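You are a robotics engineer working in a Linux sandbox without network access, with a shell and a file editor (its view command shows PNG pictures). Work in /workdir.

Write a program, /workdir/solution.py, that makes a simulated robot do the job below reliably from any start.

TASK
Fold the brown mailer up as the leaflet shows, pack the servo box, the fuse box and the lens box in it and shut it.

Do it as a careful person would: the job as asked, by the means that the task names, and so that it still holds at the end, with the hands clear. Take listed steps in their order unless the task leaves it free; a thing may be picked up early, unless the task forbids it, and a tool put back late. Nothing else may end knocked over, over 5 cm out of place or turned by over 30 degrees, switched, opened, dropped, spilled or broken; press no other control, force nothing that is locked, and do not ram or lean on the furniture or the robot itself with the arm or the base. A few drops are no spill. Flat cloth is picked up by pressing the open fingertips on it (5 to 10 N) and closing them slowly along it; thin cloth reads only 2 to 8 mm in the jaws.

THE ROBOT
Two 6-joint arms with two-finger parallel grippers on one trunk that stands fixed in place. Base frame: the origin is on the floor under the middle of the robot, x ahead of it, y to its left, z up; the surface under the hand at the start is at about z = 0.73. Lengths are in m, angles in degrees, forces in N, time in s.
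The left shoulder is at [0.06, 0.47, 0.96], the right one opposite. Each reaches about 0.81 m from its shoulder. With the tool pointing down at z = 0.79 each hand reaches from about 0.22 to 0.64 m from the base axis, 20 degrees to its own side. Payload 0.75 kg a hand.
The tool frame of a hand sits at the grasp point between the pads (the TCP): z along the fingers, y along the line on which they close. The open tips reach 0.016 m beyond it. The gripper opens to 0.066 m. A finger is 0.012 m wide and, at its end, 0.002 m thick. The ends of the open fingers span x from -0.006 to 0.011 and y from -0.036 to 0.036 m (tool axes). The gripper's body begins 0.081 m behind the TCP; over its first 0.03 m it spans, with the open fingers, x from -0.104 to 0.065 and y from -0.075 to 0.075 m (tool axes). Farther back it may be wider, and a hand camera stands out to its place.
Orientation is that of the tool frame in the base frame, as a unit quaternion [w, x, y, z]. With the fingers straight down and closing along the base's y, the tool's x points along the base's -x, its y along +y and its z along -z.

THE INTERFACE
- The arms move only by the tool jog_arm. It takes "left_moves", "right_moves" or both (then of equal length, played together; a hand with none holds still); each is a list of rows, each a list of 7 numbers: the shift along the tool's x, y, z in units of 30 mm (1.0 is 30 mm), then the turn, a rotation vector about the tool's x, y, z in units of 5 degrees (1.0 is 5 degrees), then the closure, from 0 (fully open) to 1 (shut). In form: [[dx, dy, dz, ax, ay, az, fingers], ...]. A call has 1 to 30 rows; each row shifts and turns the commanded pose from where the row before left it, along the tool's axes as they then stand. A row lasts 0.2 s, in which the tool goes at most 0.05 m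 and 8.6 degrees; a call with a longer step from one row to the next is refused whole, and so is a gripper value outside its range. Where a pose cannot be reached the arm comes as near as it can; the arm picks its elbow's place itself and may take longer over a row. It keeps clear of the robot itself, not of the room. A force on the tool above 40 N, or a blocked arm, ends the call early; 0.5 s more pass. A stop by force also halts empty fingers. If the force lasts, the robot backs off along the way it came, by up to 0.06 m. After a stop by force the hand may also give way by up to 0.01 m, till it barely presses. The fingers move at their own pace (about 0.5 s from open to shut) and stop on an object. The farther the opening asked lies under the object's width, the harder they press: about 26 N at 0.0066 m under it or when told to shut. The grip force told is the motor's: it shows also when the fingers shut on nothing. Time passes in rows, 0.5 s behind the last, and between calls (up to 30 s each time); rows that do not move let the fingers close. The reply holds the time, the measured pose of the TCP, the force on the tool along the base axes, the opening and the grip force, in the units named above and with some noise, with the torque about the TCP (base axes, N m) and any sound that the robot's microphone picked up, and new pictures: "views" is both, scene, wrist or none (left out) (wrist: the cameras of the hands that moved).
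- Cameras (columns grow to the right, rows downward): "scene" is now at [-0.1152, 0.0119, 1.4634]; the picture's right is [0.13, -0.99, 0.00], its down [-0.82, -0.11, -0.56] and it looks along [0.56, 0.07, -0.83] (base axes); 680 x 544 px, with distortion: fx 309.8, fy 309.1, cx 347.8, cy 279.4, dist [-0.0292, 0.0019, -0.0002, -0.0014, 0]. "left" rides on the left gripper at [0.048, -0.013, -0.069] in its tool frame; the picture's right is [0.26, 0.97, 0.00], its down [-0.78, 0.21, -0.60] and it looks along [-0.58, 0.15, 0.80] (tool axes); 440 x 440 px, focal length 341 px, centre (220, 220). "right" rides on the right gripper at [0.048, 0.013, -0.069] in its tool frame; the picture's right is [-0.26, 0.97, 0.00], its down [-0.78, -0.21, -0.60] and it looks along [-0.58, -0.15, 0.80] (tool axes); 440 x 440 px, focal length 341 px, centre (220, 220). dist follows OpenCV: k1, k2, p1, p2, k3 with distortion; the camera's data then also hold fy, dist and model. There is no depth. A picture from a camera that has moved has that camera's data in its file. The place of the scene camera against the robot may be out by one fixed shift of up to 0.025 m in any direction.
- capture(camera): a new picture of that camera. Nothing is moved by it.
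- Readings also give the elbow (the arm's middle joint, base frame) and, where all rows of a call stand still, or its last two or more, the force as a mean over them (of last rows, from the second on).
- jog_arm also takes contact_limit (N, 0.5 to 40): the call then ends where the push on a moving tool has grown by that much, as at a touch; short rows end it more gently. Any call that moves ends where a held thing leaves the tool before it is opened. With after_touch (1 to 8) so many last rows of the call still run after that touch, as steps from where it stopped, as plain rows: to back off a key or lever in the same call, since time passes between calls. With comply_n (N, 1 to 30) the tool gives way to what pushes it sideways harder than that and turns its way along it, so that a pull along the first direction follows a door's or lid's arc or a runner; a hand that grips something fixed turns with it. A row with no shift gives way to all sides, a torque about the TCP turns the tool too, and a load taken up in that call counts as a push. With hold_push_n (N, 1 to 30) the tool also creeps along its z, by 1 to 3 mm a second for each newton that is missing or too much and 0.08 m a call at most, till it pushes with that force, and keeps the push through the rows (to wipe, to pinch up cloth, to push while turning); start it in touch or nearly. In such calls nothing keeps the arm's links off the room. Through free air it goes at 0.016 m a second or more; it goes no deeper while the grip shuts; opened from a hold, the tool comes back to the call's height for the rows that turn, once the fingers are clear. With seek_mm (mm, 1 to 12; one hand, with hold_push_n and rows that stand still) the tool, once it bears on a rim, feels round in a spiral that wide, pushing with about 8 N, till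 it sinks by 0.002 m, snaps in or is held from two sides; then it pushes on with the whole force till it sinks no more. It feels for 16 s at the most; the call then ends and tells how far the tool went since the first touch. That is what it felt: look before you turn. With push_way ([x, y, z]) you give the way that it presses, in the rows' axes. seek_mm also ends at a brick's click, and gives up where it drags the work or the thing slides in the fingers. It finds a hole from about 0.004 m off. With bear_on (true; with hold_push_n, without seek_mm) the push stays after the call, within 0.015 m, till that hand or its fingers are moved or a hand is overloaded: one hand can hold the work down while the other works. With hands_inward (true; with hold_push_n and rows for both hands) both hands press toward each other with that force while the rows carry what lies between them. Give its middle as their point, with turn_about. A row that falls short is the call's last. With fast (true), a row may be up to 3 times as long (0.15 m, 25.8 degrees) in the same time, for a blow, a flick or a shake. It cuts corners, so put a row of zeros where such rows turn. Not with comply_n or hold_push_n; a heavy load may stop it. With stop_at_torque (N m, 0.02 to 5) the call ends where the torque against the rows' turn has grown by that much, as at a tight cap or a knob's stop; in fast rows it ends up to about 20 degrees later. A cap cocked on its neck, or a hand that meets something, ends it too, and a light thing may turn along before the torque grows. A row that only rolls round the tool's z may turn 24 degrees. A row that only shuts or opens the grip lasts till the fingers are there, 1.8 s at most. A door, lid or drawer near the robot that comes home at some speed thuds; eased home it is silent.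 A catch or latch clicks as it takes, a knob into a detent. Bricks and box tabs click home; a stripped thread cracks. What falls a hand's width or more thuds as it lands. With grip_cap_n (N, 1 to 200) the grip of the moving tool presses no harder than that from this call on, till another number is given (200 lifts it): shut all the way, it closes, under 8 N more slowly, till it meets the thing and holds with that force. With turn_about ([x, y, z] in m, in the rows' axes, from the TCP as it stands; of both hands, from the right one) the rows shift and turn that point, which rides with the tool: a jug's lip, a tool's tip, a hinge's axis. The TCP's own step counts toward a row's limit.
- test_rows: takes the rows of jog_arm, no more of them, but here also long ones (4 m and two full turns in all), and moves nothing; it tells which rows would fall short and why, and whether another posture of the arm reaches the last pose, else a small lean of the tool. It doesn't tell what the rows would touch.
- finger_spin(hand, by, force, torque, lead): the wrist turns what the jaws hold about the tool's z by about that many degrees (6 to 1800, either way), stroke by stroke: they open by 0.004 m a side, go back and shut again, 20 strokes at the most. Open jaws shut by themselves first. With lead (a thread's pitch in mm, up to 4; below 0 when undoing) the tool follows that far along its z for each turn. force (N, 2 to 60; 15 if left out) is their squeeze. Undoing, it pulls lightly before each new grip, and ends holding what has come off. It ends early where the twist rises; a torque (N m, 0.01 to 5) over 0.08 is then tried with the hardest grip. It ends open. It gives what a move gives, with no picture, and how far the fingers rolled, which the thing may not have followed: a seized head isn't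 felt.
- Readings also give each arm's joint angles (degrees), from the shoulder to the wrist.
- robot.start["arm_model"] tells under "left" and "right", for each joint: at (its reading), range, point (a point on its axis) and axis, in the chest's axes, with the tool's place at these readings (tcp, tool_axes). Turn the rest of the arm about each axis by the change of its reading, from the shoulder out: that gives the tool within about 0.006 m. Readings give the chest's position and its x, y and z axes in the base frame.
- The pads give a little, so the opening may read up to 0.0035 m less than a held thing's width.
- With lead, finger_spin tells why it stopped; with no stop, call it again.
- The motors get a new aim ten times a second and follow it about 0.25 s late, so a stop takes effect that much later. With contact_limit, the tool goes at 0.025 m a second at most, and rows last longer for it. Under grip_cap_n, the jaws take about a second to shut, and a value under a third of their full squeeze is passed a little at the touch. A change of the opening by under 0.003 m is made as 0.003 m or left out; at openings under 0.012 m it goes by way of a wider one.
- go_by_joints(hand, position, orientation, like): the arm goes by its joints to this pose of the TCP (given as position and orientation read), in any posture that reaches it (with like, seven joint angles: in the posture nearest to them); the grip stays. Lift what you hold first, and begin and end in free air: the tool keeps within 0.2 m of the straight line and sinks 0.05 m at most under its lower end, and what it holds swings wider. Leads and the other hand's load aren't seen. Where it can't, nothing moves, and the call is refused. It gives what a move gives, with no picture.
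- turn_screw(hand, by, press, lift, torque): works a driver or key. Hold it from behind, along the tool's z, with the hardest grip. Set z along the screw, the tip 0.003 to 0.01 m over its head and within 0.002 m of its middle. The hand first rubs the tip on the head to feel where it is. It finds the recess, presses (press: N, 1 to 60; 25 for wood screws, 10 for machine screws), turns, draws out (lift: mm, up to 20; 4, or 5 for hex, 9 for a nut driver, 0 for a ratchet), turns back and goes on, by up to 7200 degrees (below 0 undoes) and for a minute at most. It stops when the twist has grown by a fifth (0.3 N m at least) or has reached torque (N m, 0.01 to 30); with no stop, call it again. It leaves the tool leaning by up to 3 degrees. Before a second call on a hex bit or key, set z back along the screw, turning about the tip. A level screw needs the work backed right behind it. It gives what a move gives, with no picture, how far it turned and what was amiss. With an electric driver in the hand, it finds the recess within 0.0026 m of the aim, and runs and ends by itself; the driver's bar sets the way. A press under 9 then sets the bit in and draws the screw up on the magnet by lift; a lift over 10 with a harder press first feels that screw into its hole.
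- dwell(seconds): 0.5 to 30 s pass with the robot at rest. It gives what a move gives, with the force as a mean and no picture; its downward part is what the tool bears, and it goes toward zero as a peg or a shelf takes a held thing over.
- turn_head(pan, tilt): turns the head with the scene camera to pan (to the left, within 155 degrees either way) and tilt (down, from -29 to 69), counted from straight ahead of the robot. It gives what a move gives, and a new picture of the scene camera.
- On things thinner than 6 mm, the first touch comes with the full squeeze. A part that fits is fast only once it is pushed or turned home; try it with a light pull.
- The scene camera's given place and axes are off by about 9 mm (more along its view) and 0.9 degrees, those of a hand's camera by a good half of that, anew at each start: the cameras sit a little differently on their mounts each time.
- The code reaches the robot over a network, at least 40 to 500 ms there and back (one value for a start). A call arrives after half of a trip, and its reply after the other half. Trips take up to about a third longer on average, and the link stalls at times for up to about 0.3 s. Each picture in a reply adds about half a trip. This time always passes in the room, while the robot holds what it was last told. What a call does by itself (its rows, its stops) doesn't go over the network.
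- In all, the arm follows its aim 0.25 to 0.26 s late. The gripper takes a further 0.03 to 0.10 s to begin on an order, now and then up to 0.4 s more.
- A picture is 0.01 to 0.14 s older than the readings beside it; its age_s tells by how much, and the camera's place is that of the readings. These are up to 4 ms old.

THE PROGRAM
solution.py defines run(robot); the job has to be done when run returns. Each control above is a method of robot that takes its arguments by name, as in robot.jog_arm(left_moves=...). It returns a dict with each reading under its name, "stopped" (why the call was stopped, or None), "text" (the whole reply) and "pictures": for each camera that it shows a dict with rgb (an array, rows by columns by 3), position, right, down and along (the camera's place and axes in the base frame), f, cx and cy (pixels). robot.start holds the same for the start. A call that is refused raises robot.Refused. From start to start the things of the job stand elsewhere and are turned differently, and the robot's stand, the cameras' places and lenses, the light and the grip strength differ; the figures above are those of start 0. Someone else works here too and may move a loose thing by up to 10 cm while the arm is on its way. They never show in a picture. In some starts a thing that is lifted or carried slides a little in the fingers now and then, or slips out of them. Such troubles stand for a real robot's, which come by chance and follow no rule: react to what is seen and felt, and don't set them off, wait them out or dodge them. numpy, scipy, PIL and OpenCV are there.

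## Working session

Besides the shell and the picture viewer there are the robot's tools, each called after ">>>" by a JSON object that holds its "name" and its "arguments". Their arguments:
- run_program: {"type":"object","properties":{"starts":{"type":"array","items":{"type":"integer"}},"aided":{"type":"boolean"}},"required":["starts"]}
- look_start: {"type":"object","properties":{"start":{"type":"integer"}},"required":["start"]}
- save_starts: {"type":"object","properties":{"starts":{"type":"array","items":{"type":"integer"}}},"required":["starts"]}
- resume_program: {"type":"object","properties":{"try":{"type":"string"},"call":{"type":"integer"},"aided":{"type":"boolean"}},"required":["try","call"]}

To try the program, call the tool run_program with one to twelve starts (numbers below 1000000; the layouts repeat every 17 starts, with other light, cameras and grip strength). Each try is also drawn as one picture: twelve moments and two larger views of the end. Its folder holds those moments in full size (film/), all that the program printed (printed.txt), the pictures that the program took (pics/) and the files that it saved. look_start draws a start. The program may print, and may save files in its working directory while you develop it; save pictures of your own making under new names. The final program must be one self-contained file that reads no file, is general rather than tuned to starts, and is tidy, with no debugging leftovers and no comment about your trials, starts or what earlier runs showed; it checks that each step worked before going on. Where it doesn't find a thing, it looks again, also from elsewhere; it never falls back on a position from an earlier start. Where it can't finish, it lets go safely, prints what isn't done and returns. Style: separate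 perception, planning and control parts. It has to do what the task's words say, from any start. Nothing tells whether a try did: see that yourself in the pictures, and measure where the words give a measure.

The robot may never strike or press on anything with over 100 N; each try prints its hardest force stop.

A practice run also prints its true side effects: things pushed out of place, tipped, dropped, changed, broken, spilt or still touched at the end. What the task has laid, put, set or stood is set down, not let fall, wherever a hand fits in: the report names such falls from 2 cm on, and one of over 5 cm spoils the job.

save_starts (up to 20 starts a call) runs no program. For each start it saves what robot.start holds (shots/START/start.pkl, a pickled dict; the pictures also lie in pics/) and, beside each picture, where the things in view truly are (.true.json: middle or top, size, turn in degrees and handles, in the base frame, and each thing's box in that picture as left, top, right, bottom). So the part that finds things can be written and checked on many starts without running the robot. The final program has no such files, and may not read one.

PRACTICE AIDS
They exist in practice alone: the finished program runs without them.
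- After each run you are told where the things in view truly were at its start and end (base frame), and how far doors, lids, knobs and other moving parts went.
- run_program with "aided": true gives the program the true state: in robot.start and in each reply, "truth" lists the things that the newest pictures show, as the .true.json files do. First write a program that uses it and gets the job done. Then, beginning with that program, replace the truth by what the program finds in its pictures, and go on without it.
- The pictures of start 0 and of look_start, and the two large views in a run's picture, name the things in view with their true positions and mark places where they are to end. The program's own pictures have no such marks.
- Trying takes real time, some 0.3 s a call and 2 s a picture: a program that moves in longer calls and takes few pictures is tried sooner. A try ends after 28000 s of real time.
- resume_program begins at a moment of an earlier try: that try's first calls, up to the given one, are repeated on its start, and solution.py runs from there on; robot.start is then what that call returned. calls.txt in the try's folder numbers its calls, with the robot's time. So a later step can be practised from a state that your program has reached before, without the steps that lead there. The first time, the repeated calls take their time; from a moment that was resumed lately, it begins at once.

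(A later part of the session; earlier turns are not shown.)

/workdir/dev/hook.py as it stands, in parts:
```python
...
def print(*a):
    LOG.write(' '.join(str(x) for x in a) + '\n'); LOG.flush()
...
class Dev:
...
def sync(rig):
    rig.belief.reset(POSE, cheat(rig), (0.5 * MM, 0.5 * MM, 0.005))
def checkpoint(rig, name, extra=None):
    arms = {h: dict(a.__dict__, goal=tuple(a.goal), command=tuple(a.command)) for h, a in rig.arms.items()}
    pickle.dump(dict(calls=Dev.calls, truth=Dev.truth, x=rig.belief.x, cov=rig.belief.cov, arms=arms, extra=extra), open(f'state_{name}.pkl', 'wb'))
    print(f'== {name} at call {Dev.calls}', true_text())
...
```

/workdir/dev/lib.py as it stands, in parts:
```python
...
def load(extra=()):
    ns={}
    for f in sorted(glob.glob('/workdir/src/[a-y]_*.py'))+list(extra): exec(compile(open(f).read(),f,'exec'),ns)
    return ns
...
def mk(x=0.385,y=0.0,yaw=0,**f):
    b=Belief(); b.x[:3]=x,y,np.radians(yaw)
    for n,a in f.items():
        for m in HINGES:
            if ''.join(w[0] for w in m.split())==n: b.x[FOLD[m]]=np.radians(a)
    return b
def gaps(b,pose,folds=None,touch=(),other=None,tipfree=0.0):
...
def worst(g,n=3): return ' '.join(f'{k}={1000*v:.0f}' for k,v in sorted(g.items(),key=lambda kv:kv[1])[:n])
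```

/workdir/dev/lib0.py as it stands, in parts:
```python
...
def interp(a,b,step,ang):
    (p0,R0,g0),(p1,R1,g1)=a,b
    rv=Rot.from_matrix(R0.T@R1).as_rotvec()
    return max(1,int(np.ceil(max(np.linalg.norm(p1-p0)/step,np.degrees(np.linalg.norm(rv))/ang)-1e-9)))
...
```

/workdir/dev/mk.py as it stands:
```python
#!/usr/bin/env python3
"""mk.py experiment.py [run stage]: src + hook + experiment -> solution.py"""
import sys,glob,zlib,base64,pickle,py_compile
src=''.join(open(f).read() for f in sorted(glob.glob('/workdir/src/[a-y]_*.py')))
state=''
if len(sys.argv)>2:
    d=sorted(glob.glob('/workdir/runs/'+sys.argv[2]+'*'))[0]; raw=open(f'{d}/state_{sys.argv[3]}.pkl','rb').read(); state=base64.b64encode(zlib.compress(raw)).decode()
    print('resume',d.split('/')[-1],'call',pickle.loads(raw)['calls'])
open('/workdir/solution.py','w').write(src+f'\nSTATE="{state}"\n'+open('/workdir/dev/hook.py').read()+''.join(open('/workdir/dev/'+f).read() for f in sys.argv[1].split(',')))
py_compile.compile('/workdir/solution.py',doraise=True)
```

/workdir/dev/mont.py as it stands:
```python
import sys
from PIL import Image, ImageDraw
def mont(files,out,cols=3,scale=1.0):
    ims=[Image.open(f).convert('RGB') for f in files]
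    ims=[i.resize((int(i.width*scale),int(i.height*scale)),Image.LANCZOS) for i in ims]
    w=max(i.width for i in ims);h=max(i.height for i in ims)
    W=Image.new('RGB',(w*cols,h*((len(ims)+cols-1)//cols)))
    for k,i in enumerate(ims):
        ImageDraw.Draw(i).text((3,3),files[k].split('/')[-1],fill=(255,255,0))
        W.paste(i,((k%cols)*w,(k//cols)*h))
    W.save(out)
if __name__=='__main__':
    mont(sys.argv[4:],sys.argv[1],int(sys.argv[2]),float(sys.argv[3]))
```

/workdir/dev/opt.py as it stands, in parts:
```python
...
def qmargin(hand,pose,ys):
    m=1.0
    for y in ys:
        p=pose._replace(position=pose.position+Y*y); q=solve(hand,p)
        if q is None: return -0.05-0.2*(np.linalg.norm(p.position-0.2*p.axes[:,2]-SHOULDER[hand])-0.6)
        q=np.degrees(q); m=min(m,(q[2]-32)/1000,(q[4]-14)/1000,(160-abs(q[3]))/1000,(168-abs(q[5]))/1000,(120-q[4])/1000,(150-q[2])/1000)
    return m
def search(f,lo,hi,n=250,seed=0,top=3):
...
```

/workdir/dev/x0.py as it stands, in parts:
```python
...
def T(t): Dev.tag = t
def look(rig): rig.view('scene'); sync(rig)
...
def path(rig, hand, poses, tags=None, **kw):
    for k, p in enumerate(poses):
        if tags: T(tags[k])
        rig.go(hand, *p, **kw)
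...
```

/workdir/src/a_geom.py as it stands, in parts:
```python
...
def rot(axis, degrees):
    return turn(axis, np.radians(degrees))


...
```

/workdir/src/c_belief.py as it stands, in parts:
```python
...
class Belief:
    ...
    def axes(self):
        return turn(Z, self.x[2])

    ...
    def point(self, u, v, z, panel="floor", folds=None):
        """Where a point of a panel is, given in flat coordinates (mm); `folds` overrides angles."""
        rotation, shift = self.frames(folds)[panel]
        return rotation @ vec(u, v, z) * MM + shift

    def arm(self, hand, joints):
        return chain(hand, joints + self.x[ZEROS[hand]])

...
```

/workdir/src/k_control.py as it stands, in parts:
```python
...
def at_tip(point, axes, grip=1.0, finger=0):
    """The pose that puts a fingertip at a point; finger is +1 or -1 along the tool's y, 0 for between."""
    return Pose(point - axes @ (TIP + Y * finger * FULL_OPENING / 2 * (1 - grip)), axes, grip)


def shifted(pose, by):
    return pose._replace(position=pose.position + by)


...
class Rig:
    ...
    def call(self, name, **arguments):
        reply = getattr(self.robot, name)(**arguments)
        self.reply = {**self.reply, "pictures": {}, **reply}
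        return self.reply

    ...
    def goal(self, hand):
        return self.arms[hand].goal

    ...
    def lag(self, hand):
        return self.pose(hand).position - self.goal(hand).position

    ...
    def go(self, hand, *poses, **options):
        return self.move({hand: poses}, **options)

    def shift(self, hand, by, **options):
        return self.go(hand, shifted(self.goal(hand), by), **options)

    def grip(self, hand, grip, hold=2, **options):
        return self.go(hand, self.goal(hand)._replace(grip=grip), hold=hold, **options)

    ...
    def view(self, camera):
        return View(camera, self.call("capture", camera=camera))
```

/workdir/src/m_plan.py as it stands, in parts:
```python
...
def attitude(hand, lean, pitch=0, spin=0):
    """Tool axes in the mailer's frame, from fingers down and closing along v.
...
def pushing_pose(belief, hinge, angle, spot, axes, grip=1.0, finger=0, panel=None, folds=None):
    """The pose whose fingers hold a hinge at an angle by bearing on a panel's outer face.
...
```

View /tmp/m.png

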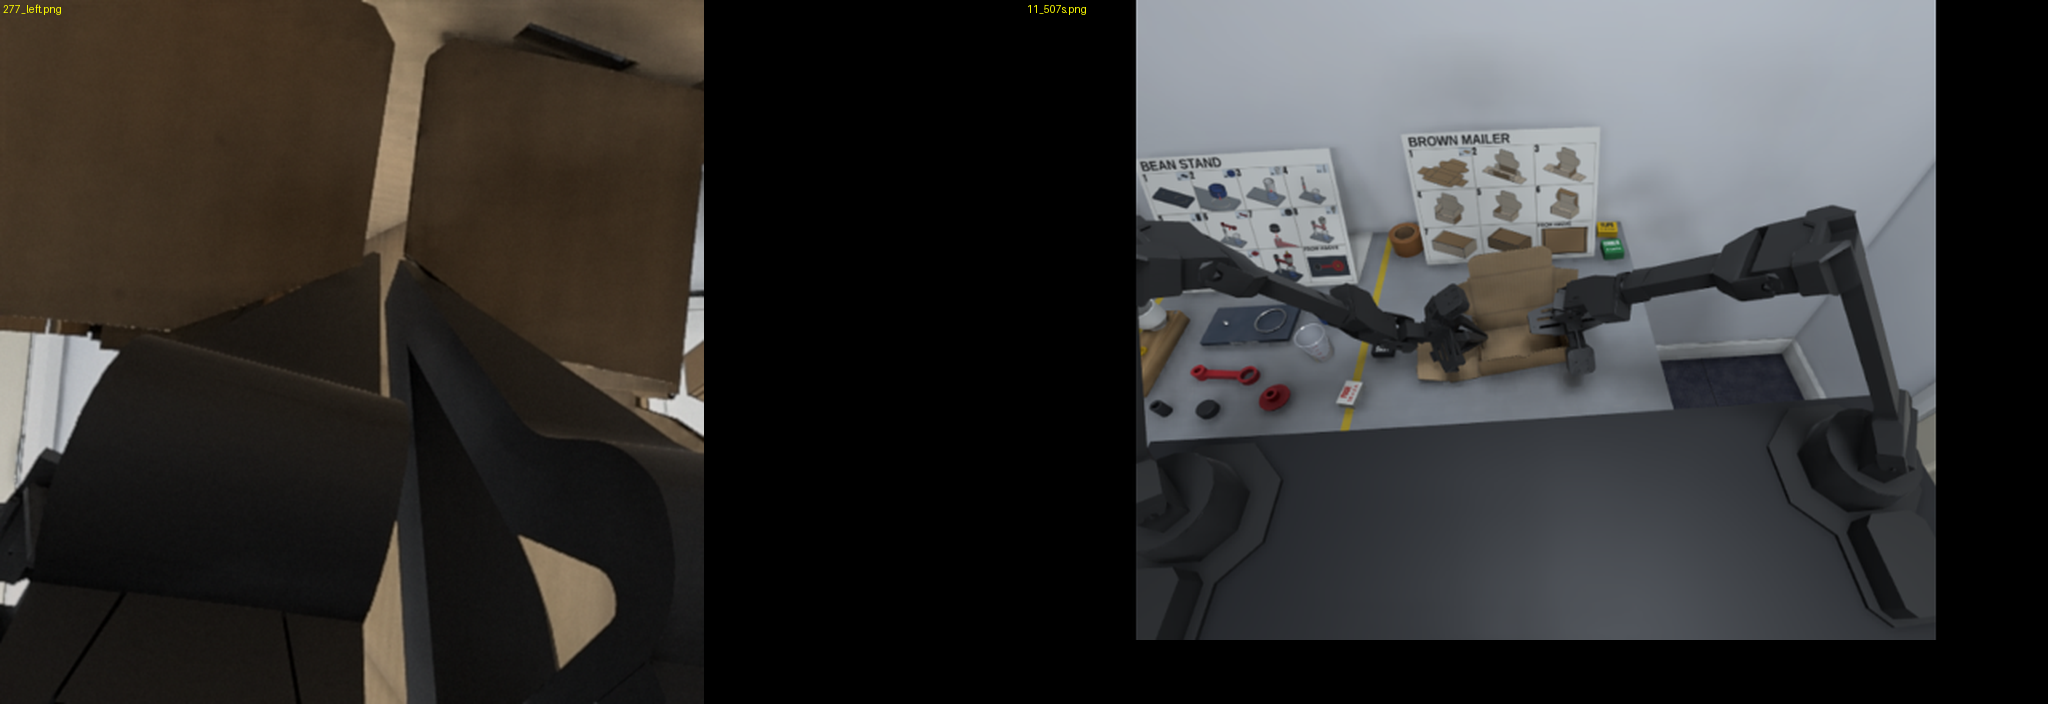

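```bash
cd /workdir; for r in 044 046 047 048 049; do echo == $r; tail -22 runs/${r}*/log.txt | cut -c1-200; done; tail -12 runs/047*/solution.py
```

```text
== 044
#222 down r:11,-86,31 e3,0,2 F-0,-2,11 w8.0/33 M393,10,731,8,t0 lfe=94 lbe=102 rfe=90 rbe=90 rw=-2 ro=90 rt=58 ri=122
#223 down r:11,-86,31 e3,0,3 F0,-1,17 w8.0/33 M393,10,731,8,t0 lfe=94 lbe=102 rfe=90 rbe=90 rw=-2 ro=90 rt=58 ri=121
#224 down r:11,-86,31 e3,0,4 F-0,-2,23 w8.0/33 M393,10,731,8,t0 lfe=94 lbe=102 rfe=90 rbe=90 rw=-2 ro=90 rt=59 ri=120
#225 down r:11,-86,31 e3,0,5 F2,3,28 w8.0/33 M393,10,731,8,t0 lfe=94 lbe=102 rfe=90 rbe=90 rw=-2 ro=90 rt=59 ri=120
#226 down M393,10,731,8,t0 lfe=94 lbe=102 rfe=90 rbe=90 rw=-2 ro=90 rt=60 ri=120
== S3 at call 226 M393,10,731,8,t0 lfe=94 lbe=102 rfe=90 rbe=90 rw=-2 ro=90 rt=60 ri=120
#227 down r:11,-86,31 e3,0,5 F-4,-5,-1 w8.0/33 M393,10,731,8,t0 lfe=94 lbe=102 rfe=90 rbe=90 rw=-2 ro=90 rt=60 ri=120
#228 open r:14,-74,33 e5,3,7 F-1,-0,-0 w26.0/1 M393,10,731,8,t0 lfe=94 lbe=102 rfe=90 rbe=90 rw=-2 ro=89 rt=50 ri=110
#229 open r:10,-77,75 e2,-0,-1 F1,0,-4 w26.0/0 M393,10,731,8,t0 lfe=94 lbe=102 rfe=90 rbe=90 rw=-2 ro=89 rt=46 ri=102
#230 open M393,10,731,8,t0 lfe=94 lbe=102 rfe=90 rbe=90 rw=-3 ro=88 rt=44 ri=96
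#231 open r:-1,-217,174 e0,0,-1 F5,6,-2 w26.0/0 M393,10,731,8,t0 f=87 b=92 l=-2 lfe=94 lbe=102 li=23 rw=-3 ri=94
#232 open M393,10,731,8,t0 f=87 b=92 l=-2 lfe=94 lbe=102 li=23 rw=-3 ri=94 scene
   near l:lw=3
#233 open l:-7,217,180 e-0,-1,1 F5,-2,-2 w4.0/0 M393,10,731,8,t0 lfe=92 lbe=89 li=23 rfe=90 rbe=88 rw=-1 ro=51 rt=33 ri=76
#234 open M393,10,731,8,t0 lfe=92 lbe=89 li=23 rfe=90 rbe=88 rw=-1 ro=51 rt=33 ri=76
#235 open M393,10,731,8,t0 lfe=92 lbe=89 li=23 rfe=90 rbe=88 rw=-1 ro=51 rt=33 ri=76 scene
== S4 at call 235 M393,10,731,8,t0 lfe=92 lbe=89 li=23 rfe=90 rbe=88 rw=-1 ro=51 rt=33 ri=76
== 046
#222 light r:10,-84,30 e-0,1,1 F-8,-9,7 w9.4/5 M394,10,731,8,t0 f=86 b=92 lfe=94 lbe=102 rfe=90 rw=-2 ro=90 rt=58 ri=120
#223 light r:11,-83,30 e1,2,-0 F5,8,-5 w10.4/4 M394,11,732,9,t0 f=87 b=92 lfe=94 lbe=102 rfe=90 rw=-2 ro=90 rt=57 ri=120
#224 hard r:11,-84,30 e0,2,-0 F5,9,-4 w8.8/33 M394,10,731,9,t0 f=87 b=92 lfe=94 lbe=102 rfe=90 rw=-2 ro=90 rt=58 ri=121
#225 roll r:10,-85,30 e-0,1,-0 F-4,-7,4 w8.0/34 M394,10,731,8,t0 f=87 b=92 lfe=94 lbe=102 rfe=90 rw=-2 ro=90 rt=60 ri=120
#226 roll r:12,-85,30 e2,1,0 F-3,-8,4 w8.8/34 M395,10,732,9,t0 f=87 b=92 lfe=94 lbe=102 rfe=90 rw=-2 ro=90 rt=61 ri=119
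#227 light r:12,-85,29 e2,1,-1 F6,8,-5 w8.8/3 M395,10,731,9,t0 f=87 b=92 lfe=94 lbe=102 rfe=90 rw=-2 ro=90 rt=61 ri=119
#228 light r:11,-84,30 e1,1,-1 F4,7,-6 w9.6/6 M395,10,732,9,t0 f=87 b=92 lfe=94 lbe=102 rfe=90 rw=-2 ro=90 rt=60 ri=119
#229 hard r:10,-84,30 e0,1,-1 F2,5,-6 w8.8/33 M394,10,731,8,t0 f=87 b=92 lfe=94 lbe=102 rfe=90 rw=-2 ro=90 rt=61 ri=119
#230 roll r:10,-85,29 e0,0,-1 F-5,-6,2 w8.0/33 M394,10,731,8,t0 f=87 b=92 lfe=94 lbe=101 rfe=90 rw=-2 ro=90 rt=61 ri=118
#231 roll r:12,-85,30 e2,1,0 F-4,-8,3 w8.8/33 M395,10,732,9,t0 f=87 b=92 lfe=94 lbe=102 rfe=90 rw=-2 ro=90 rt=62 ri=118
#232 light r:11,-85,29 e1,1,-1 F5,9,-5 w8.8/3 M395,10,732,9,t0 f=87 b=92 lfe=94 lbe=101 rfe=90 rw=-2 ro=90 rt=61 ri=119
#233 light r:11,-84,30 e0,1,-1 F4,7,-6 w9.6/6 M395,10,732,8,t0 f=87 b=92 lfe=94 lbe=101 rfe=90 rw=-2 ro=90 rt=61 ri=119
#234 hard r:10,-84,30 e-0,1,-1 F2,5,-7 w8.8/33 M394,10,732,8,t0 f=87 b=92 lfe=93 lbe=101 rfe=90 rw=-2 ro=90 rt=61 ri=119
#235 roll r:10,-86,29 e-0,0,-1 F-6,-8,4 w8.0/33 M394,10,731,8,t0 f=87 b=92 lfe=93 lbe=101 rfe=90 rw=-2 ro=90 rt=61 ri=118
#236 roll r:12,-85,30 e2,0,1 F-4,-8,5 w8.8/33 M396,10,732,9,t1 f=87 b=92 lfe=94 lbe=101 rfe=90 rw=-2 ro=90 rt=62 ri=118
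== S3 at call 236 M396,10,732,9,t1 f=87 b=92 lfe=94 lbe=101 rfe=90 rw=-2 ro=90 rt=62 ri=118
#237 open r:11,-86,29 e1,0,-1 F7,9,-5 w8.0/33 M395,10,731,9,t0 f=87 b=92 lfe=93 lbe=101 rfe=90 rw=-2 ro=90 rt=59 ri=120
#238 open r:11,-77,29 e1,-1,-1 F2,4,-4 w26.0/0 M395,10,731,9,t0 f=87 b=92 lfe=93 lbe=100 rfe=90 rw=-2 ro=90 rt=53 ri=113
#239 open M395,10,731,9,t0 f=87 b=92 lfe=93 lbe=100 rfe=90 rw=-2 ro=90 rt=53 ri=113
== 047
#222 light r:10,-84,30 e-0,1,1 F-8,-9,7 w9.4/5 M394,10,731,8,t0 f=86 b=92 lfe=94 lbe=102 rfe=90 rw=-2 ro=90 rt=58 ri=120
   near l:lw=3
#223 relax l:-8,217,179 e-2,-1,1 F5,-3,-3 w4.0/0 M395,11,731,9,t0 f=86 b=92 l=-2 lfe=93 lbe=89 li=23 rfe=90 rw=-2 ro=90 rt=58 ri=120
#224 light r:12,-83,30 e1,3,0 F-5,-5,5 w9.2/4 M395,12,731,9,t0 f=86 b=91 l=-2 lfe=93 lbe=89 li=23 rfe=90 rw=-2 ro=90 rt=58 ri=120
#225 light r:12,-83,31 e2,2,0 F4,5,-4 w9.4/5 M395,12,738,9,t4 f=86 b=91 l=-1 lfe=93 lbe=89 li=23 rfe=90 rw=-1 ro=90 rt=58 ri=120
#226 hard r:12,-85,31 e2,1,0 F3,5,-4 w8.0/33 M395,13,740,9,t5 f=86 b=91 l=-1 lfe=93 li=23 rfe=90 rw=-1 ro=90 rt=60 ri=120
#227 roll r:13,-85,30 e3,1,0 F-3,-6,5 w8.0/33 M397,10,732,8,t0 f=86 b=91 l=-1 lfe=93 lbe=89 li=23 rfe=90 rw=-1 ro=90 rt=60 ri=120
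#228 roll r:15,-84,32 e5,2,3 F-1,-4,5 w8.6/33 M398,11,733,9,t1 f=86 b=91 l=-1 lfe=93 lbe=89 li=23 rfe=90 rw=-1 ro=90 rt=61 ri=119
#229 light r:10,-84,30 e-0,2,-0 F4,7,-4 w8.8/4 M394,11,732,8,t0 f=86 b=91 l=-1 lfe=93 lbe=89 li=23 rfe=90 rw=-1 ro=90 rt=61 ri=119
#230 light r:11,-85,30 e1,1,-0 F4,6,-4 w9.0/5 M394,11,737,9,t3 f=86 b=91 l=-1 lfe=93 lbe=89 li=23 rfe=90 rw=-1 ro=90 rt=60 ri=119
#231 hard r:11,-85,30 e1,0,-0 F5,6,-4 w8.0/33 M394,12,739,8,t4 f=86 b=91 l=-1 lfe=93 lbe=89 li=23 rfe=90 rw=-1 ro=90 rt=61 ri=118
#232 roll r:12,-86,30 e2,0,-0 F-4,-6,3 w8.0/33 M396,10,732,8,t0 f=86 b=91 l=-1 lfe=93 lbe=89 li=23 rfe=90 rw=-1 ro=90 rt=62 ri=118
#233 roll r:14,-84,32 e4,2,3 F-3,-7,6 w8.6/33 M398,11,733,9,t1 f=86 b=91 l=-1 lfe=93 lbe=89 li=23 rfe=90 rw=-1 ro=90 rt=63 ri=117
== S3 at call 233 M398,11,733,9,t1 f=86 b=91 l=-1 lfe=93 lbe=89 li=23 rfe=90 rw=-1 ro=90 rt=63 ri=117
#234 open r:10,-85,30 e0,1,-0 F4,7,-4 w8.0/33 M393,11,733,9,t1 f=86 b=91 l=-1 lfe=93 lbe=89 li=23 rfe=90 rw=-1 ro=90 rt=59 ri=120
#235 open r:10,-76,30 e0,1,-0 F5,7,-4 w26.2/1 M394,3,732,9,t0 f=84 b=84 l=-1 lfe=93 lbe=89 li=23 rfe=89 rw=-1 ro=88 rt=47 ri=108
#236 open M394,3,732,9,t0 f=84 b=84 l=-1 lfe=93 lbe=89 li=23 rfe=89 rw=-1 ro=88 rt=47 ri=108
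#237 open M394,3,732,9,t0 f=84 b=84 l=-1 lfe=93 lbe=89 li=23 rfe=89 rw=-1 ro=88 rt=47 ri=108 scene
== 048
#234 open r:10,-85,29 e0,1,-1 F5,7,-4 w8.0/33 M393,11,733,9,t1 f=86 b=91 l=-1 lfe=93 lbe=89 li=23 rfe=90 rw=-1 ro=90 rt=59 ri=120
#235 open r:10,-82,29 e-0,1,-1 F4,7,-4 w13.2/2 M394,8,732,8,t0 f=83 b=83 l=-1 lfe=93 lbe=89 li=23 rfe=90 rw=-1 ro=90 rt=51 ri=121
#236 open M394,8,732,8,t0 f=83 b=83 l=-1 lfe=93 lbe=89 li=23 rfe=90 rw=-1 ro=90 rt=51 ri=121
#237 light r:10,-84,30 e-0,1,-0 F3,5,-0 w8.4/14 M394,9,733,9,t1 f=83 b=83 l=-1 lfe=93 lbe=89 li=23 rfe=90 rw=-1 ro=90 rt=59 ri=121
#238 light r:10,-85,30 e0,1,-1 F4,7,0 w8.4/14 M395,9,736,9,t3 f=83 b=83 l=-1 lfe=93 lbe=89 li=23 rfe=90 rw=-1 ro=90 rt=59 ri=120
#239 hard r:10,-85,30 e0,0,-1 F4,6,-0 w8.4/14 M395,9,736,9,t3 f=83 b=83 l=-1 lfe=93 lbe=89 li=23 rfe=90 rw=-1 ro=90 rt=60 ri=120
#240 roll r:13,-86,30 e3,0,0 F-4,-7,3 w8.6/15 M398,8,732,9,t0 f=83 b=83 l=-1 lfe=93 lbe=89 li=23 rfe=90 rw=-1 ro=90 rt=60 ri=119
#241 down r:13,-85,29 e3,1,1 F3,5,18 w8.4/14 M397,8,732,9,t0 f=83 b=83 l=-1 lfe=93 lbe=89 li=23 rfe=90 rw=-1 ro=90 rt=61 ri=119
#242 down r:10,-87,23 e-0,-2,-4 F5,6,22 w8.6/14 M398,7,734,8,t2 f=83 b=83 l=-1 lfe=93 lbe=89 li=23 rfe=90 rw=-1 ro=90 rt=62 ri=118
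#243 light r:12,-86,30 e3,-0,-0 F3,3,-4 w8.4/14 M400,7,738,9,t1 f=83 b=83 l=-1 lfe=93 lbe=89 li=23 rfe=90 rw=-1 ro=90 rt=60 ri=119
#244 light r:10,-86,28 e-0,-0,-2 F4,7,1 w8.4/15 M396,8,740,9,t3 f=83 b=83 l=-1 lfe=93 lbe=89 li=23 rfe=90 rw=-1 ro=90 rt=60 ri=119
#245 hard r:10,-86,28 e-0,-1,-2 F4,6,1 w8.4/14 M396,8,741,9,t3 f=83 b=83 l=-1 lfe=93 lbe=89 li=23 rfe=90 rw=-1 ro=90 rt=60 ri=119
#246 roll r:13,-86,30 e3,-0,-0 F-3,-7,3 w8.4/15 M399,7,735,9,t2 f=83 b=83 l=-1 lfe=93 lbe=89 li=23 rfe=90 rw=-1 ro=90 rt=61 ri=119
#247 down r:8,-86,23 e-2,-0,-5 F3,5,14 w8.4/15 M395,7,732,9,t0 f=83 b=83 l=-1 lfe=93 lbe=89 li=23 rfe=90 rw=-1 ro=90 rt=61 ri=119
#248 down r:6,-87,21 e-3,-2,-6 F5,5,21 w8.4/15 M394,6,733,8,t1 f=83 b=83 l=-1 lfe=93 lbe=89 li=23 rfe=90 rw=-1 ro=90 rt=62 ri=118
== S3 at call 248 M394,6,733,8,t1 f=83 b=83 l=-1 lfe=93 lbe=89 li=23 rfe=90 rw=-1 ro=90 rt=62 ri=118
#249 open r:10,-86,28 e-0,-0,-2 F1,1,-5 w8.4/15 M396,7,738,9,t1 f=83 b=83 l=-1 lfe=93 lbe=89 li=23 rfe=90 rw=-1 ro=90 rt=61 ri=119
#250 open r:12,-74,32 e2,2,2 F0,2,0 w26.6/1 M399,1,734,10,t1 f=82 b=82 lfe=93 lbe=89 li=23 rfe=89 rw=-1 ro=89 rt=47 ri=108
#251 open M399,1,735,10,t2 f=82 b=82 lfe=93 lbe=89 li=23 rfe=89 rw=-1 ro=89 rt=47 ri=108
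#252 open M399,1,735,10,t2 f=82 b=82 lfe=93 lbe=89 li=23 rfe=89 rw=-1 ro=89 rt=47 ri=108 scene
== 049
#216 upright l:21,60,46 e-12,-11,3 F-11,3,20 w3.8/0 M398,13,731,3,t0 b=92 lfe=99 lbe=112 rfe=97 rbe=90 rw=-4 ro=90 rt=16 ri=60
#217 upright M398,13,731,3,t0 b=92 lfe=99 lbe=112 rfe=97 rbe=90 rw=-4 ro=90 rt=16 ri=60 scene
   near l:lw=5
#218 upright l:32,58,46 e-13,-13,2 F-10,1,20 w4.0/0 M404,15,731,0,t0 b=92 lfe=100 lbe=115 rfe=97 rbe=90 rw=-4 ro=90 rt=15 ri=60
#219 wall3.5 r:11,-53,75 e2,3,4 F-2,-5,4 w55.4/1 M404,16,731,0,t0 b=92 lfe=100 lbe=115 rfe=97 rbe=90 rw=-4 ro=90 rt=15 ri=66
#220 wall4.0 r:11,-51,68 e2,3,3 F-3,-4,5 w58.4/0 M404,16,731,0,t0 b=92 lfe=100 lbe=116 rfe=97 rbe=90 rw=-4 ro=90 rt=15 ri=78
#221 wall4.5 r:11,-54,56 e2,3,2 F-4,-5,6 w52.4/0 M404,16,731,-1,t0 b=92 lfe=99 lbe=116 rfe=97 rbe=90 rw=-3 ro=90 rt=16 ri=100
#222 wall5.0 r:10,-57,46 e1,4,3 F-2,-6,4 w46.6/0 M404,16,731,-1,t0 b=92 lfe=99 lbe=116 rfe=94 rbe=90 rw=-3 ro=90 rt=16 ri=117
#223 wall5.5 r:9,-60,40 e0,7,3 F0,2,5 w36.6/1 M405,16,731,-1,t0 b=92 lfe=94 lbe=116 rfe=90 rbe=90 rw=-3 ro=90 rt=16 ri=126
#224 wall6.0 r:9,-61,40 e-1,12,8 F-0,3,7 w28.4/1 M405,16,731,-1,t0 b=92 lfe=94 lbe=116 rfe=90 rbe=90 rw=-3 ro=90 rt=18 ri=126
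== S1 at call 224 M405,16,731,-1,t0 b=92 lfe=94 lbe=116 rfe=90 rbe=90 rw=-3 ro=90 rt=18 ri=126
#225 pinch r:10,-73,39 e-0,7,9 F-7,-8,13 w19.8/19 M406,16,731,0,t0 b=92 lfe=94 lbe=115 rfe=90 rbe=90 rw=-3 ro=90 rt=28 ri=125
#226 pinch r:11,-76,39 e1,6,9 F-6,-7,13 w16.4/21 M407,16,731,0,t0 b=92 lfe=94 lbe=115 rfe=90 rbe=90 rw=-3 ro=90 rt=34 ri=125
== S2 at call 226 M407,16,731,0,t0 b=92 lfe=94 lbe=115 rfe=90 rbe=90 rw=-3 ro=90 rt=34 ri=125
#227 light r:11,-74,38 e1,6,8 F-4,-5,10 w17.8/4 M407,16,731,0,t0 b=92 lfe=94 lbe=115 rfe=90 rbe=90 rw=-3 ro=90 rt=35 ri=124
#228 light r:12,-75,37 e2,6,6 F5,8,-1 w17.8/4 M407,16,731,0,t0 b=92 lfe=94 lbe=115 rfe=90 rbe=90 rw=-3 ro=90 rt=35 ri=124
#229 hard r:12,-77,37 e2,5,6 F5,6,-0 w15.0/11 M408,16,731,0,t0 b=92 lfe=94 lbe=115 rfe=90 rbe=90 rw=-3 ro=90 rt=40 ri=124
#230 roll r:12,-81,34 e2,3,5 F-5,-8,7 w12.0/12 M408,16,731,0,t0 b=92 lfe=94 lbe=115 rfe=90 rbe=90 rw=-3 ro=90 rt=50 ri=123
#231 down r:12,-83,34 e2,2,5 F6,7,9 w9.4/12 M408,16,731,0,t0 b=92 lfe=94 lbe=115 rfe=90 rbe=90 rw=-2 ro=90 rt=54 ri=123
#232 down r:2,-87,13 e-8,-1,-15 F6,11,15 w8.6/12 M408,13,731,-2,t0 f=81 b=92 lfe=92 lbe=108 rfe=90 rbe=90 ro=90 rt=58 ri=121
== S3 at call 232 M408,13,731,-2,t0 f=81 b=92 lfe=92 lbe=108 rfe=90 rbe=90 ro=90 rt=58 ri=121
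#233 down M408,13,731,-2,t0 f=81 b=92 lfe=92 lbe=108 rfe=90 ro=90 rt=59 ri=121 left
    T('open'); rig.go(hand, pose(to), step_angle=4, grip_cap_n=200)
def main(rig, extra):
    Dev.finger['right'] = -1; h = 'right'; b = rig.belief; sync(rig)
    def pose(lean, z=30): return at_tip(b.point(10, -89.7, z), rot(b.axes @ X, lean) @ b.axes @ attitude(h, 0, -24, 180), 1.0)
    T('light'); rig.go(h, pose(0), hold=3, grip_cap_n=4)
    T('relax'); retire(rig, 'left')
    for k in range(2):
        T('light'); rig.go(h, pose(0), hold=3, grip_cap_n=4); rig.go(h, pose(6), hold=8)
        T('hard'); rig.go(h, pose(6), hold=4, grip_cap_n=200)
        T('roll'); rig.go(h, pose(0), step_angle=1.5); rig.go(h, pose(-7), step_angle=1.5, hold=5)
    checkpoint(rig, 'S3')
    T('open'); rig.go(h, pose(0)); rig.grip('right', 0.6); rig.call('dwell', seconds=3); look(rig)
```

```bash
cd /workdir; python3 - <<'E'
import pickle,json
L=pickle.load(open('runs/043_start4/log.pkl','rb'))
t=L[-1]['truth']
for k,v in t.items():
    if 'right' in k or 'mailer' in k: print(k,json.dumps(v)[:420])
print(L[-2]['reply']['text'][:1500])
E
```

```text
brown mailer {"name": "brown mailer", "centre": [0.393, 0.01, 0.731], "size": [0.186, 0.113, 0.003], "yaw": -82.0, "tilt": 0, "foot_top_z": [0.73, 0.733]}
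right outer wall {"name": "brown mailer right outer wall", "centre": [0.406, -0.082, 0.761], "moves": "turns", "axis": [-0.99, -0.14, 0.0], "pivot": [0.406, -0.082, 0.731], "now": 90.5, "shut_open": [90.0, 0.0]}
right wall top {"name": "brown mailer right wall top", "centre": [0.406, -0.079, 0.792], "moves": "turns", "axis": [-0.99, -0.14, 0.0], "pivot": [0.406, -0.082, 0.79], "now": 57.4, "shut_open": [90.0, 0.0]}
right back ear {"name": "brown mailer right back ear", "centre": [0.436, -0.075, 0.759], "handles": [[0.417, -0.078, 0.755]], "moves": "turns", "axis": [0.03, 0.0, -1.0], "pivot": [0.461, -0.071, 0.762], "now": 89.9, "shut_open": [90.0, 0.0]}
right inner wall {"name": "brown mailer right inner wall", "centre": [0.405, -0.076, 0.765], "handles": [[0.405, -0.076, 0.744]], "moves": "turns", "axis": [-0.99, -0.14, 0.0], "pivot": [0.405, -0.076, 0.794], "now": 122.0, "shut_open": [90.0, 0.0]}
right front ear {"name": "brown mailer right front ear", "centre": [0.373, -0.084, 0.761], "handles": [[0.392, -0.081, 0.758]], "moves": "turns", "axis": [-0.06, -0.01, 1.0], "pivot": [0.348, -0.087, 0.762], "now": 89.9, "shut_open": [90.0, 0.0]}
right lid wing {"name": "brown mailer right lid wing", "centre": [0.463, -0.085, 0.846], "handles": [[0.467, -0.105, 0.858]], "moves": "turns", "axis": [0.0, 0.0, -1.0], "pivot": [0.459, -0.064, 0.844], "now": -2.4, "shut_open": [90.0, 0.0]}
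time: 507.4
left_position: [0.3814, 0.0783, 0.7886]
left_orientation: [0.389, 0.544, 0.707, -0.231]
left_contact_force: [-1.5, -0.7, 16.0]
left_mean force: [-1.97, -0.38, 16.47]
left_wrist_torque: [0.01, -0.11, 0.0]
left_gripper_width: 0.004
left_finger_force: 0.0
left_joint angles: [42.8, 34.5, 0.0, 118.2, 137.2, 30.8, -164.2]
left_elbow: [0.221, 0.3208, 1.1731]
right_position: [0.4029, -0.0724, 0.7767]
right_orientation: [-0.012, 0.973, 0.067, 0.219]
right_contact_force: [-4.7, -4.2, 4.6]
right_mean force: [-5.29, -5.87, 6.39]
right_wrist_torque: [-0.21, 0.04, -0.02]
right_gripper_width: 0.008
right_finger_force: 32.5
right_joint angles: [56.3, 39.7, 0.0, 90.9, -32.7, 36.9, -107.4]
right_elbow: [0.1919, -0.2719, 1.153]
chest position: [-0.0003, 0.0, 0.96]
chest axes: [[1.0, 0.0, 0.0004], [0.0, 1.0, 0.0001], [-0.0004, -0.0001, 1.0]]
head pan, tilt: [-3.5, 52.7]
```

```bash
cd /workdir; cat > /tmp/s1.py <<'E'
import sys; sys.path.insert(0,'/workdir/dev')
from opt import *
b=mk(0.395,0.011,9,f=87,b=91,l=-1,lfe=93,lbe=89,li=23,rfe=90,rbe=90,ro=90,rt=60,ri=120,t=5)
other=at_tip(b.point(10,-89.7,30),b.axes@attitude('right',0,-24,180),0.87)
def ev(p,detail=False):
    pose=at_tip(b.point(p[0],-88,66),b.axes@attitude('left',*p[1:]))
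    g=gaps(b,pose,None,('right top','right inner','right outer','right front ear','right back ear'),other,0.008); g['q']=qmargin('left',pose,(0,))
    if detail: return worst(g,4)
    v=np.array(list(g.values())); return -np.log(np.exp(-np.minimum(v,0.05)/0.003).sum())*0.003
for s,p in search(ev,(-45,20,-40,-150),(45,85,40,150),n=300,top=4): print(np.round(p),ev(p,True))
E
time python3 /tmp/s1.py
```

```text
[-18.  25. -22. 117.] hand=1 q=20 front=26 tuck=33
[-18.  30. -12.  74.] hand=2 lid=12 tuck=15 q=17
[ -45.   56.    4. -130.] hand=2 front=9 q=12 lid=26
[-15.  20. -20. -78.] hand=1 q=12 lid=24 tuck=24
real	0m4.531s
user	0m4.519s
sys	0m0.085s
```

```bash
cd /workdir; cat > /tmp/s1.py <<'E'
import sys; sys.path.insert(0,'/workdir/dev')
from opt import *
b=mk(0.395,0.011,9,f=87,b=91,l=-1,lfe=93,lbe=89,li=23,rfe=90,rbe=90,ro=90,rt=60,ri=120,t=5)
W=('right top','right inner','right outer','right front ear','right back ear')
def ev(p,detail=False):
    other=at_tip(b.point(p[4],-89.7,p[5]),rot(b.axes@X,p[7])@b.axes@attitude('right',0,p[6],180),0.87)
    pose=at_tip(b.point(p[0],-88,66),b.axes@attitude('left',*p[1:4]))
    g=gaps(b,pose,None,W,other,0.008); g['q']=qmargin('left',pose,(0,))
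    g.update({'R'+k:v for k,v in gaps(b,other,None,W).items()}); g['Rq']=qmargin('right',other,(0,))
    if detail: return worst(g,4)
    v=np.array(list(g.values())); return -np.log(np.exp(-np.minimum(v,0.05)/0.003).sum())*0.003
for s,p in search(ev,(-45,20,-40,-150,-35,30,-65,0),(45,85,40,150,35,45,0,8),n=1500,top=6): print(np.round(p),ev(p,True))
E
time python3 /tmp/s1.py
```

```text
[ -29.   62.    3. -150.   12.   40.  -24.    1.] hand=2 lid=12 front=17 q=17
[-34.  25. -30.  -5. -16.  45.  -5.   7.] hand=2 front=12 Rlid=14 Rright wing=14
[-20.  30.  -8. 150. -28.  34.  -5.   8.] hand=2 Rfront=12 lid=17 q=19
[-12.  27. -33. 125.  -8.  43.  -9.   3.] hand=1 Rlid=13 Rright wing=13 q=15
[  -4.   20.  -33. -113.   31.   38.  -38.    3.] hand=1 Rq=14 q=15 Rback=19
[ 23.  20. -40.  54.  22.  37. -37.   2.] hand=1 Rq=16 front=19 Rfront=22
real	0m17.047s
user	0m16.961s
sys	0m0.050s
```

```bash
cd /workdir; cat > dev/x3.py <<'E'
def main(rig, extra):
    Dev.finger['right'] = 0; h = 'right'; b = rig.belief; sync(rig); arm = rig.arms[h]
    rig.view('right'); rig.call('dwell', seconds=8)
    T('open'); rig.grip(h, 0.6); rig.shift(h, -rig.goal(h).axes[:, 2] * 0.06); rig.view('right'); sync(rig)
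    def pose(z, v=-87): return at_tip(b.point(4, v, z), b.axes @ attitude(h, 0, -24, 90), 1.0)
    T('over'); rig.go(h, pose(85)); rig.view('right'); rig.go(h, shifted(pose(69), -rig.lag(h) * (1, 1, 0)), step=0.006)
    for f, z in ((6, 66), (12, 65), (18, 64), (24, 63), (30, 62)):
        T(f'press{f}'); arm.push = -Z * f; rig.go(h, pose(z), hold=3)
    checkpoint(rig, 'P'); rig.view('right'); rig.view('left')
    arm.push = np.zeros(3); T('off'); rig.go(h, pose(90)); rig.call('dwell', seconds=4); look(rig)
E
python3 dev/mk.py x0.py,x3.py 043 S2
```

```text
resume 043_start4 call 221
```

>>> {"name": "resume_program", "arguments": {"try": "043_start4", "call": 221, "aided": true}}

```text
start 4: the program ran to its end; ended at 537 s after 18 calls; force stops 0; side effects: mailer left front ear is still touched; mailer left back ear is still touched; picture: runs/051_start4/film.png
truly, at the start (base frame, m): brown mailer middle [0.306, 0.06, 0.731], turned -89.0 degrees; servo box middle [0.438, -0.231, 0.739], turned -18.0 degrees; brown mailer inside top [0.31, 0.06, 0.733], turned -89.0 degrees; fuse box middle [0.296, 0.344, 0.739], turned -11.0 degrees; lens box middle [0.403, 0.298, 0.739], turned 87.0 degrees; brown mailer right outer wall middle [0.307, -0.063, 0.731], turned to -0.0 degrees (shut 90.0, open 0.0); brown mailer right wall top middle [0.307, -0.096, 0.731], turned to 0.0 degrees (shut 90.0, open 0.0); brown mailer right back ear middle [0.392, -0.054, 0.731], turned to 0.0 degrees (shut 90.0, open 0.0); brown mailer right inner wall middle [0.308, -0.129, 0.731], turned to 0.0 degrees (shut 90.0, open 0.0); brown mailer left back ear middle [0.39, 0.175, 0.731], turned to 0.0 degrees (shut 90.0, open 0.0); brown mailer right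 front ear middle [0.222, -0.056, 0.731], turned to -0.0 degrees (shut 90.0, open 0.0); brown mailer left inner wall middle [0.304, 0.248, 0.731], turned to 0.0 degrees (shut 90.0, open 0.0); brown mailer left wall top middle [0.305, 0.215, 0.731], turned to 0.0 degrees (shut 90.0, open 0.0); brown mailer right lid wing middle [0.478, -0.043, 0.731], turned to 0.0 degrees (shut 90.0, open 0.0); brown mailer back wall middle [0.392, 0.06, 0.731], turned to -0.0 degrees (shut 90.0, open 0.0); brown mailer left outer wall middle [0.305, 0.183, 0.731], turned to -0.0 degrees (shut 90.0, open 0.0)
truly, at the end (base frame, m): brown mailer middle [0.393, 0.01, 0.731], turned -82.0 degrees; brown mailer inside top [0.397, 0.011, 0.733], turned -82.0 degrees; fuse box middle [0.296, 0.344, 0.739], turned -11.0 degrees; lens box middle [0.403, 0.298, 0.739], turned 87.0 degrees; brown mailer left back ear middle [0.412, 0.098, 0.759], turned to 101.8 degrees (shut 90.0, open 0.0); brown mailer left front ear middle [0.348, 0.093, 0.761], turned to 94.1 degrees (shut 90.0, open 0.0); brown mailer right wall top middle [0.407, -0.092, 0.792], turned to 59.7 degrees (shut 90.0, open 0.0); brown mailer right inner wall middle [0.403, -0.061, 0.789], turned to 51.1 degrees (shut 90.0, open 0.0); brown mailer right lid wing middle [0.461, -0.085, 0.846], turned to -1.1 degrees (shut 90.0, open 0.0); brown mailer left outer wall middle [0.376, 0.132, 0.732], turned to 0.3 degrees (shut 90.0, open 0.0); brown mailer right outer wall middle [0.407, -0.088, 0.761], turned to 78.0 degrees (shut 90.0, open 0.0); brown mailer right front ear middle [0.373, -0.084, 0.761], turned to 88.5 degrees (shut 90.0, open 0.0); brown mailer right back ear middle [0.436, -0.075, 0.759], turned to 89.1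 degrees (shut 90.0, open 0.0); brown mailer left lid wing middle [0.432, 0.12, 0.846], turned to 0.1 degrees (shut 90.0, open 0.0); brown mailer left wall top middle [0.372, 0.165, 0.732], turned to -0.2 degrees (shut 90.0, open 0.0); brown mailer back wall middle [0.448, 0.018, 0.761], turned to 92.0 degrees (shut 90.0, open 0.0)
truly, parts that move: brown mailer right outer wall turns from 90 (shut) to 0 (open) degrees: -0 at the start, -0 to 90.5 on the way, 78 at the end; brown mailer right wall top turns from 90 (shut) to 0 (open) degrees: 0 at the start, 0 to 92.2 on the way, 59.7 at the end; brown mailer right back ear turns from 90 (shut) to 0 (open) degrees: 0 at the start, 0 to 89.2 on the way, 89.1 at the end; brown mailer right inner wall turns from 90 (shut) to 0 (open) degrees: 0 at the start, 0 to 122 on the way, 51.1 at the end; brown mailer left back ear turns from 90 (shut) to 0 (open) degrees: 0 at the start, 0 to 102.2 on the way, 101.8 at the end; brown mailer right front ear turns from 90 (shut) to 0 (open) degrees: -0 at the start, -0 to 89.9 on the way, 88.5 at the end; brown mailer left inner wall turns from 90 (shut) to 0 (open) degrees: 0 at the start, 0 to 0 on the way, 0 at the end; brown mailer left wall top turns from 90 (shut) to 0 (open) degrees: 0 at the start, -0.2 to 0 on the way, -0.2 at the end
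```

```bash
cd /workdir; bash dev/L; ls runs/051*/pics; python3 dev/mont.py /tmp/m.png 3 1.3 runs/051*/pics/*right.png runs/051*/pics/*left.png
```

```text
/workdir/runs/051_start4
#222  M393,10,8 f=86 b=92 lfe=94 lbe=102 rfe=90 rw=-2 ro=90 rt=57 ri=122 right
#223  M393,10,8 f=87 b=92 lfe=94 lbe=102 rfe=90 rw=-2 ro=90 rt=58 ri=121
#224 open r:9,-89,31 e4,0,1 F0,-0,0 w27.0/0 M393,10,8 f=87 b=92 lfe=94 lbe=102 rfe=90 rw=-2 ro=90 rt=50 ri=114
#225 open r:-19,-88,83 e0,0,-2 F5,6,-3 w26.8/0 M393,10,8 f=87 b=92 lfe=94 lbe=102 rfe=90 rw=-3 ro=89 rt=44 ri=103
#226 open M393,10,8 f=87 b=92 lfe=94 lbe=102 rfe=90 rw=-3 ro=89 rt=44 ri=103 right
#227 over r:4,-87,82 e0,0,-3 F-4,-6,2 w0.0/26 M393,10,8 f=87 b=92 lfe=94 lbe=102 rfe=90 rw=-3 ro=89 rt=43 ri=97
#228 over M393,10,8 f=87 b=92 lfe=94 lbe=102 rfe=90 rw=-3 ro=89 rt=43 ri=97 right
#229 over r:5,-88,67 e1,-1,-2 F1,1,3 w0.0/26 M393,10,8 f=87 b=92 lfe=94 lbe=102 rfe=90 rw=-3 ro=88 rt=43 ri=96
#230 press6 r:5,-89,66 e1,-1,1 F-1,-1,11 w0.0/26 M393,10,8 f=87 b=92 lfe=94 lbe=102 rfe=90 rw=-2 ro=88 rt=47 ri=86
#231 press12 r:5,-89,66 e1,-2,1 F0,2,19 w0.0/26 M393,10,8 f=87 b=92 lfe=94 lbe=102 rfe=90 rw=-2 ro=87 rt=54 ri=74
#232 press18 r:5,-89,65 e1,-2,1 F1,-0,22 w0.0/26 M393,10,8 f=87 b=92 lfe=94 lbe=102 rfe=90 ro=86 rt=62 ri=63
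#233 press24 r:5,-90,64 e1,-3,1 F1,1,26 w0.0/26 M393,10,8 f=87 b=92 lfe=94 lbe=102 rfe=89 ro=84 rt=77 ri=48
#234 press30 r:5,-91,63 e2,-4,1 F4,4,29 w0.0/26 M393,10,8 f=87 b=92 lfe=94 lbe=102 rfe=89 ro=83 rt=90 ri=18
== P at call 234 M393,10,8 f=87 b=92 lfe=94 lbe=102 rfe=89 ro=83 rt=90 ri=18
#235 press30 M393,10,8 f=87 b=92 lfe=94 lbe=102 rfe=89 ro=82 rt=91 ri=16 right
#236 press30 M393,10,8 b=92 lfe=94 lbe=102 rfe=89 rbe=89 ro=82 rt=92 ri=14 left
#237 off r:8,-91,90 e5,-3,-0 F-0,-0,-4 w0.0/26 M393,10,8 b=92 lfe=94 lbe=102 rfe=88 rbe=89 ro=78 rt=63 ri=49
#238 off M393,10,8 b=92 lfe=94 lbe=102 rfe=88 rbe=89 ro=78 rt=60 ri=51
#239 off M393,10,8 b=92 lfe=94 lbe=102 rfe=88 rbe=89 ro=78 rt=60 ri=51 scene
281_right.json
281_right.png
285_right.json
285_right.png
287_right.json
287_right.png
295_right.json
295_right.png
296_left.json
296_left.png
299_scene.json
299_scene.png
```

View /tmp/m.png

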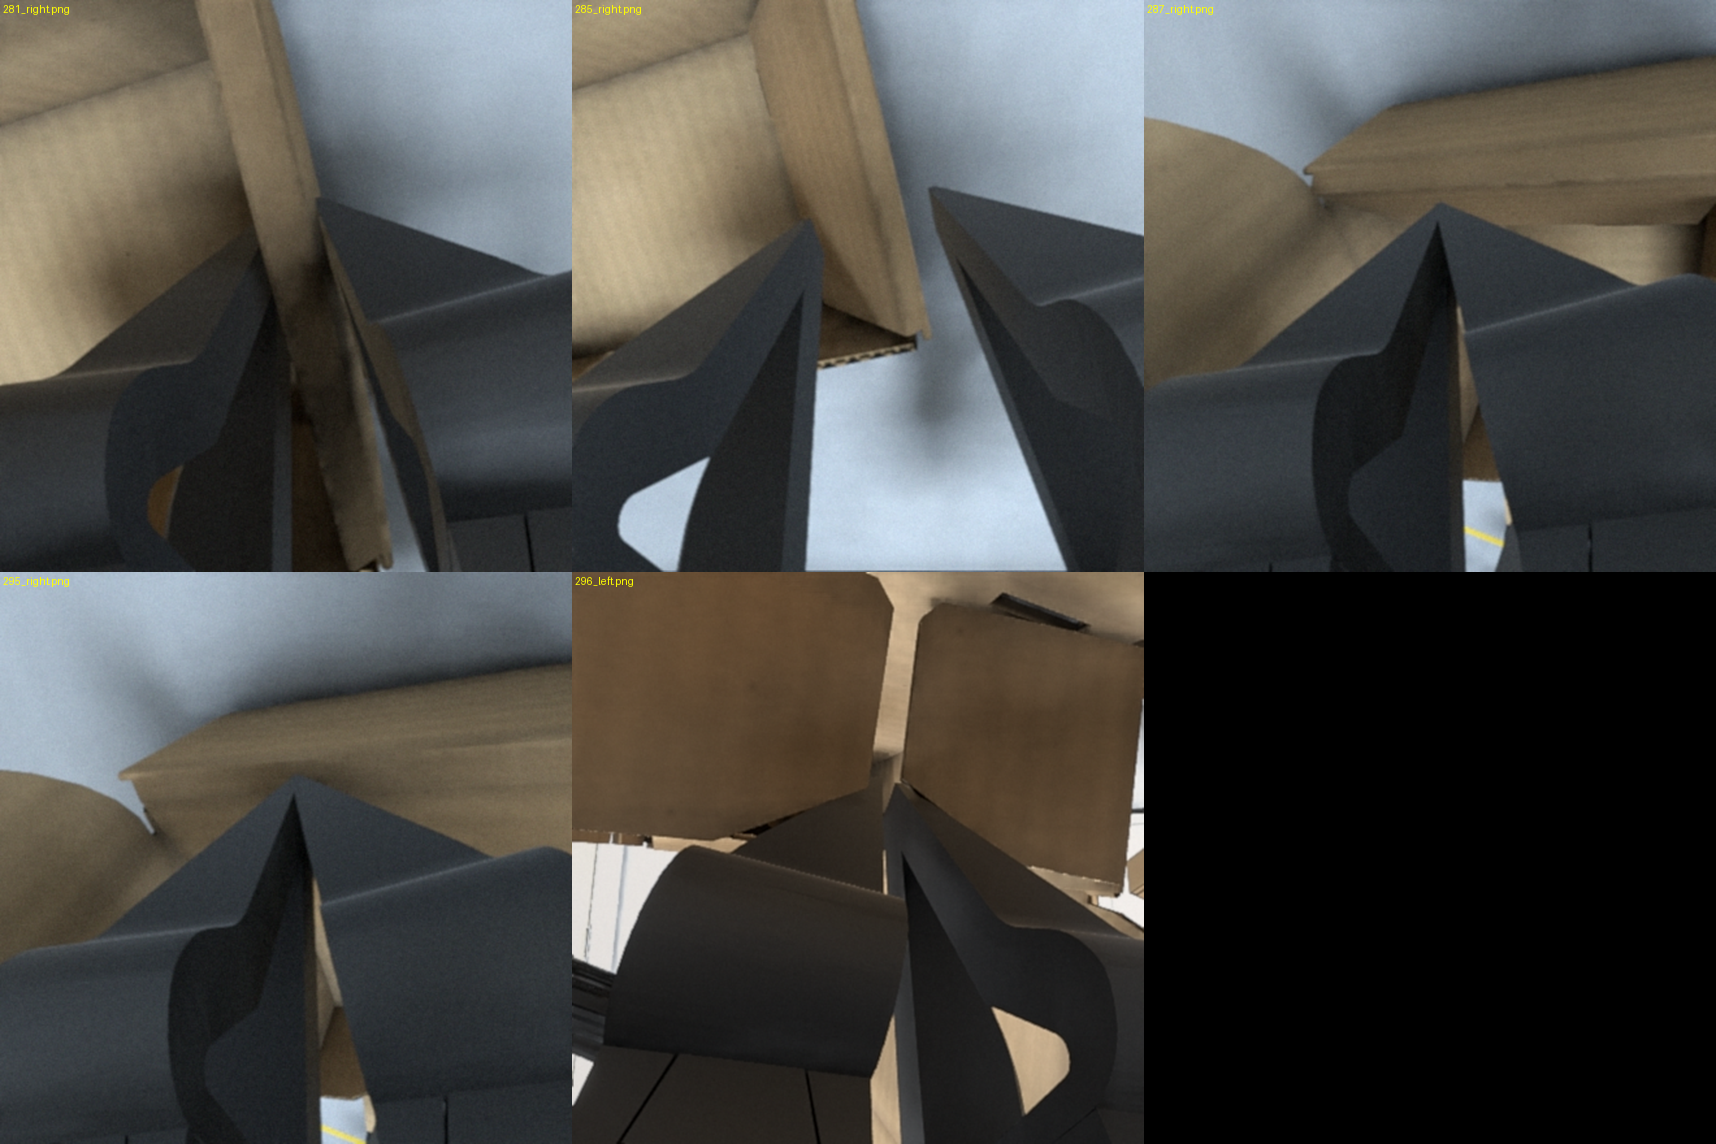

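```bash
cd /workdir; cat > dev/x3.py <<'E'
def main(rig, extra):
    Dev.finger['right'] = -1; h = 'right'; s = -1; b = rig.belief; arm = rig.arms[h]
    rig.call('dwell', seconds=8); arm.push = np.zeros(3); T('off'); rig.shift(h, Z * 0.05); look(rig)
    def pose(be, w, al=88):
        top = np.interp(be, (110, 180), (60, 85)); f = {h + ' outer': al, h + ' top': top}
        return pushing_pose(b, h + ' inner', be - top, (8, s * 192), b.axes @ attitude(h, 0, -24, 180), 1 - w / 66, s, folds=f)
    T('over'); rig.go(h, shifted(pose(105, 60), Z * 0.04), pose(105, 60))
    for be, w in ((125, 54), (140, 44), (155, 32), (168, 22)):
        T(f'roll{be}'); rig.go(h, pose(be - 7, w + 4), pose(be, w), step=0.006)
    checkpoint(rig, 'R')
    def pinch(z=30): return at_tip(b.point(10, -89.7, z), b.axes @ attitude(h, 0, -24, 180), 1.0)
    T('pinch'); rig.go(h, pinch()._replace(grip=0.8), hold=2); rig.go(h, pinch(), hold=10); rig.view('right'); checkpoint(rig, 'S2')
    for f in (14, 28): T('down'); rig.arms[h].push = -Z * f; rig.go(h, pinch(28), hold=5)
    arm.push = np.zeros(3); T('open'); rig.go(h, pinch()); rig.grip(h, 0.6); rig.shift(h, -rig.goal(h).axes[:, 2] * 0.06); rig.call('dwell', seconds=4); rig.view('right')
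E
python3 dev/mk.py x0.py,x3.py 051 P
```

```text
resume 051_start4 call 234
```

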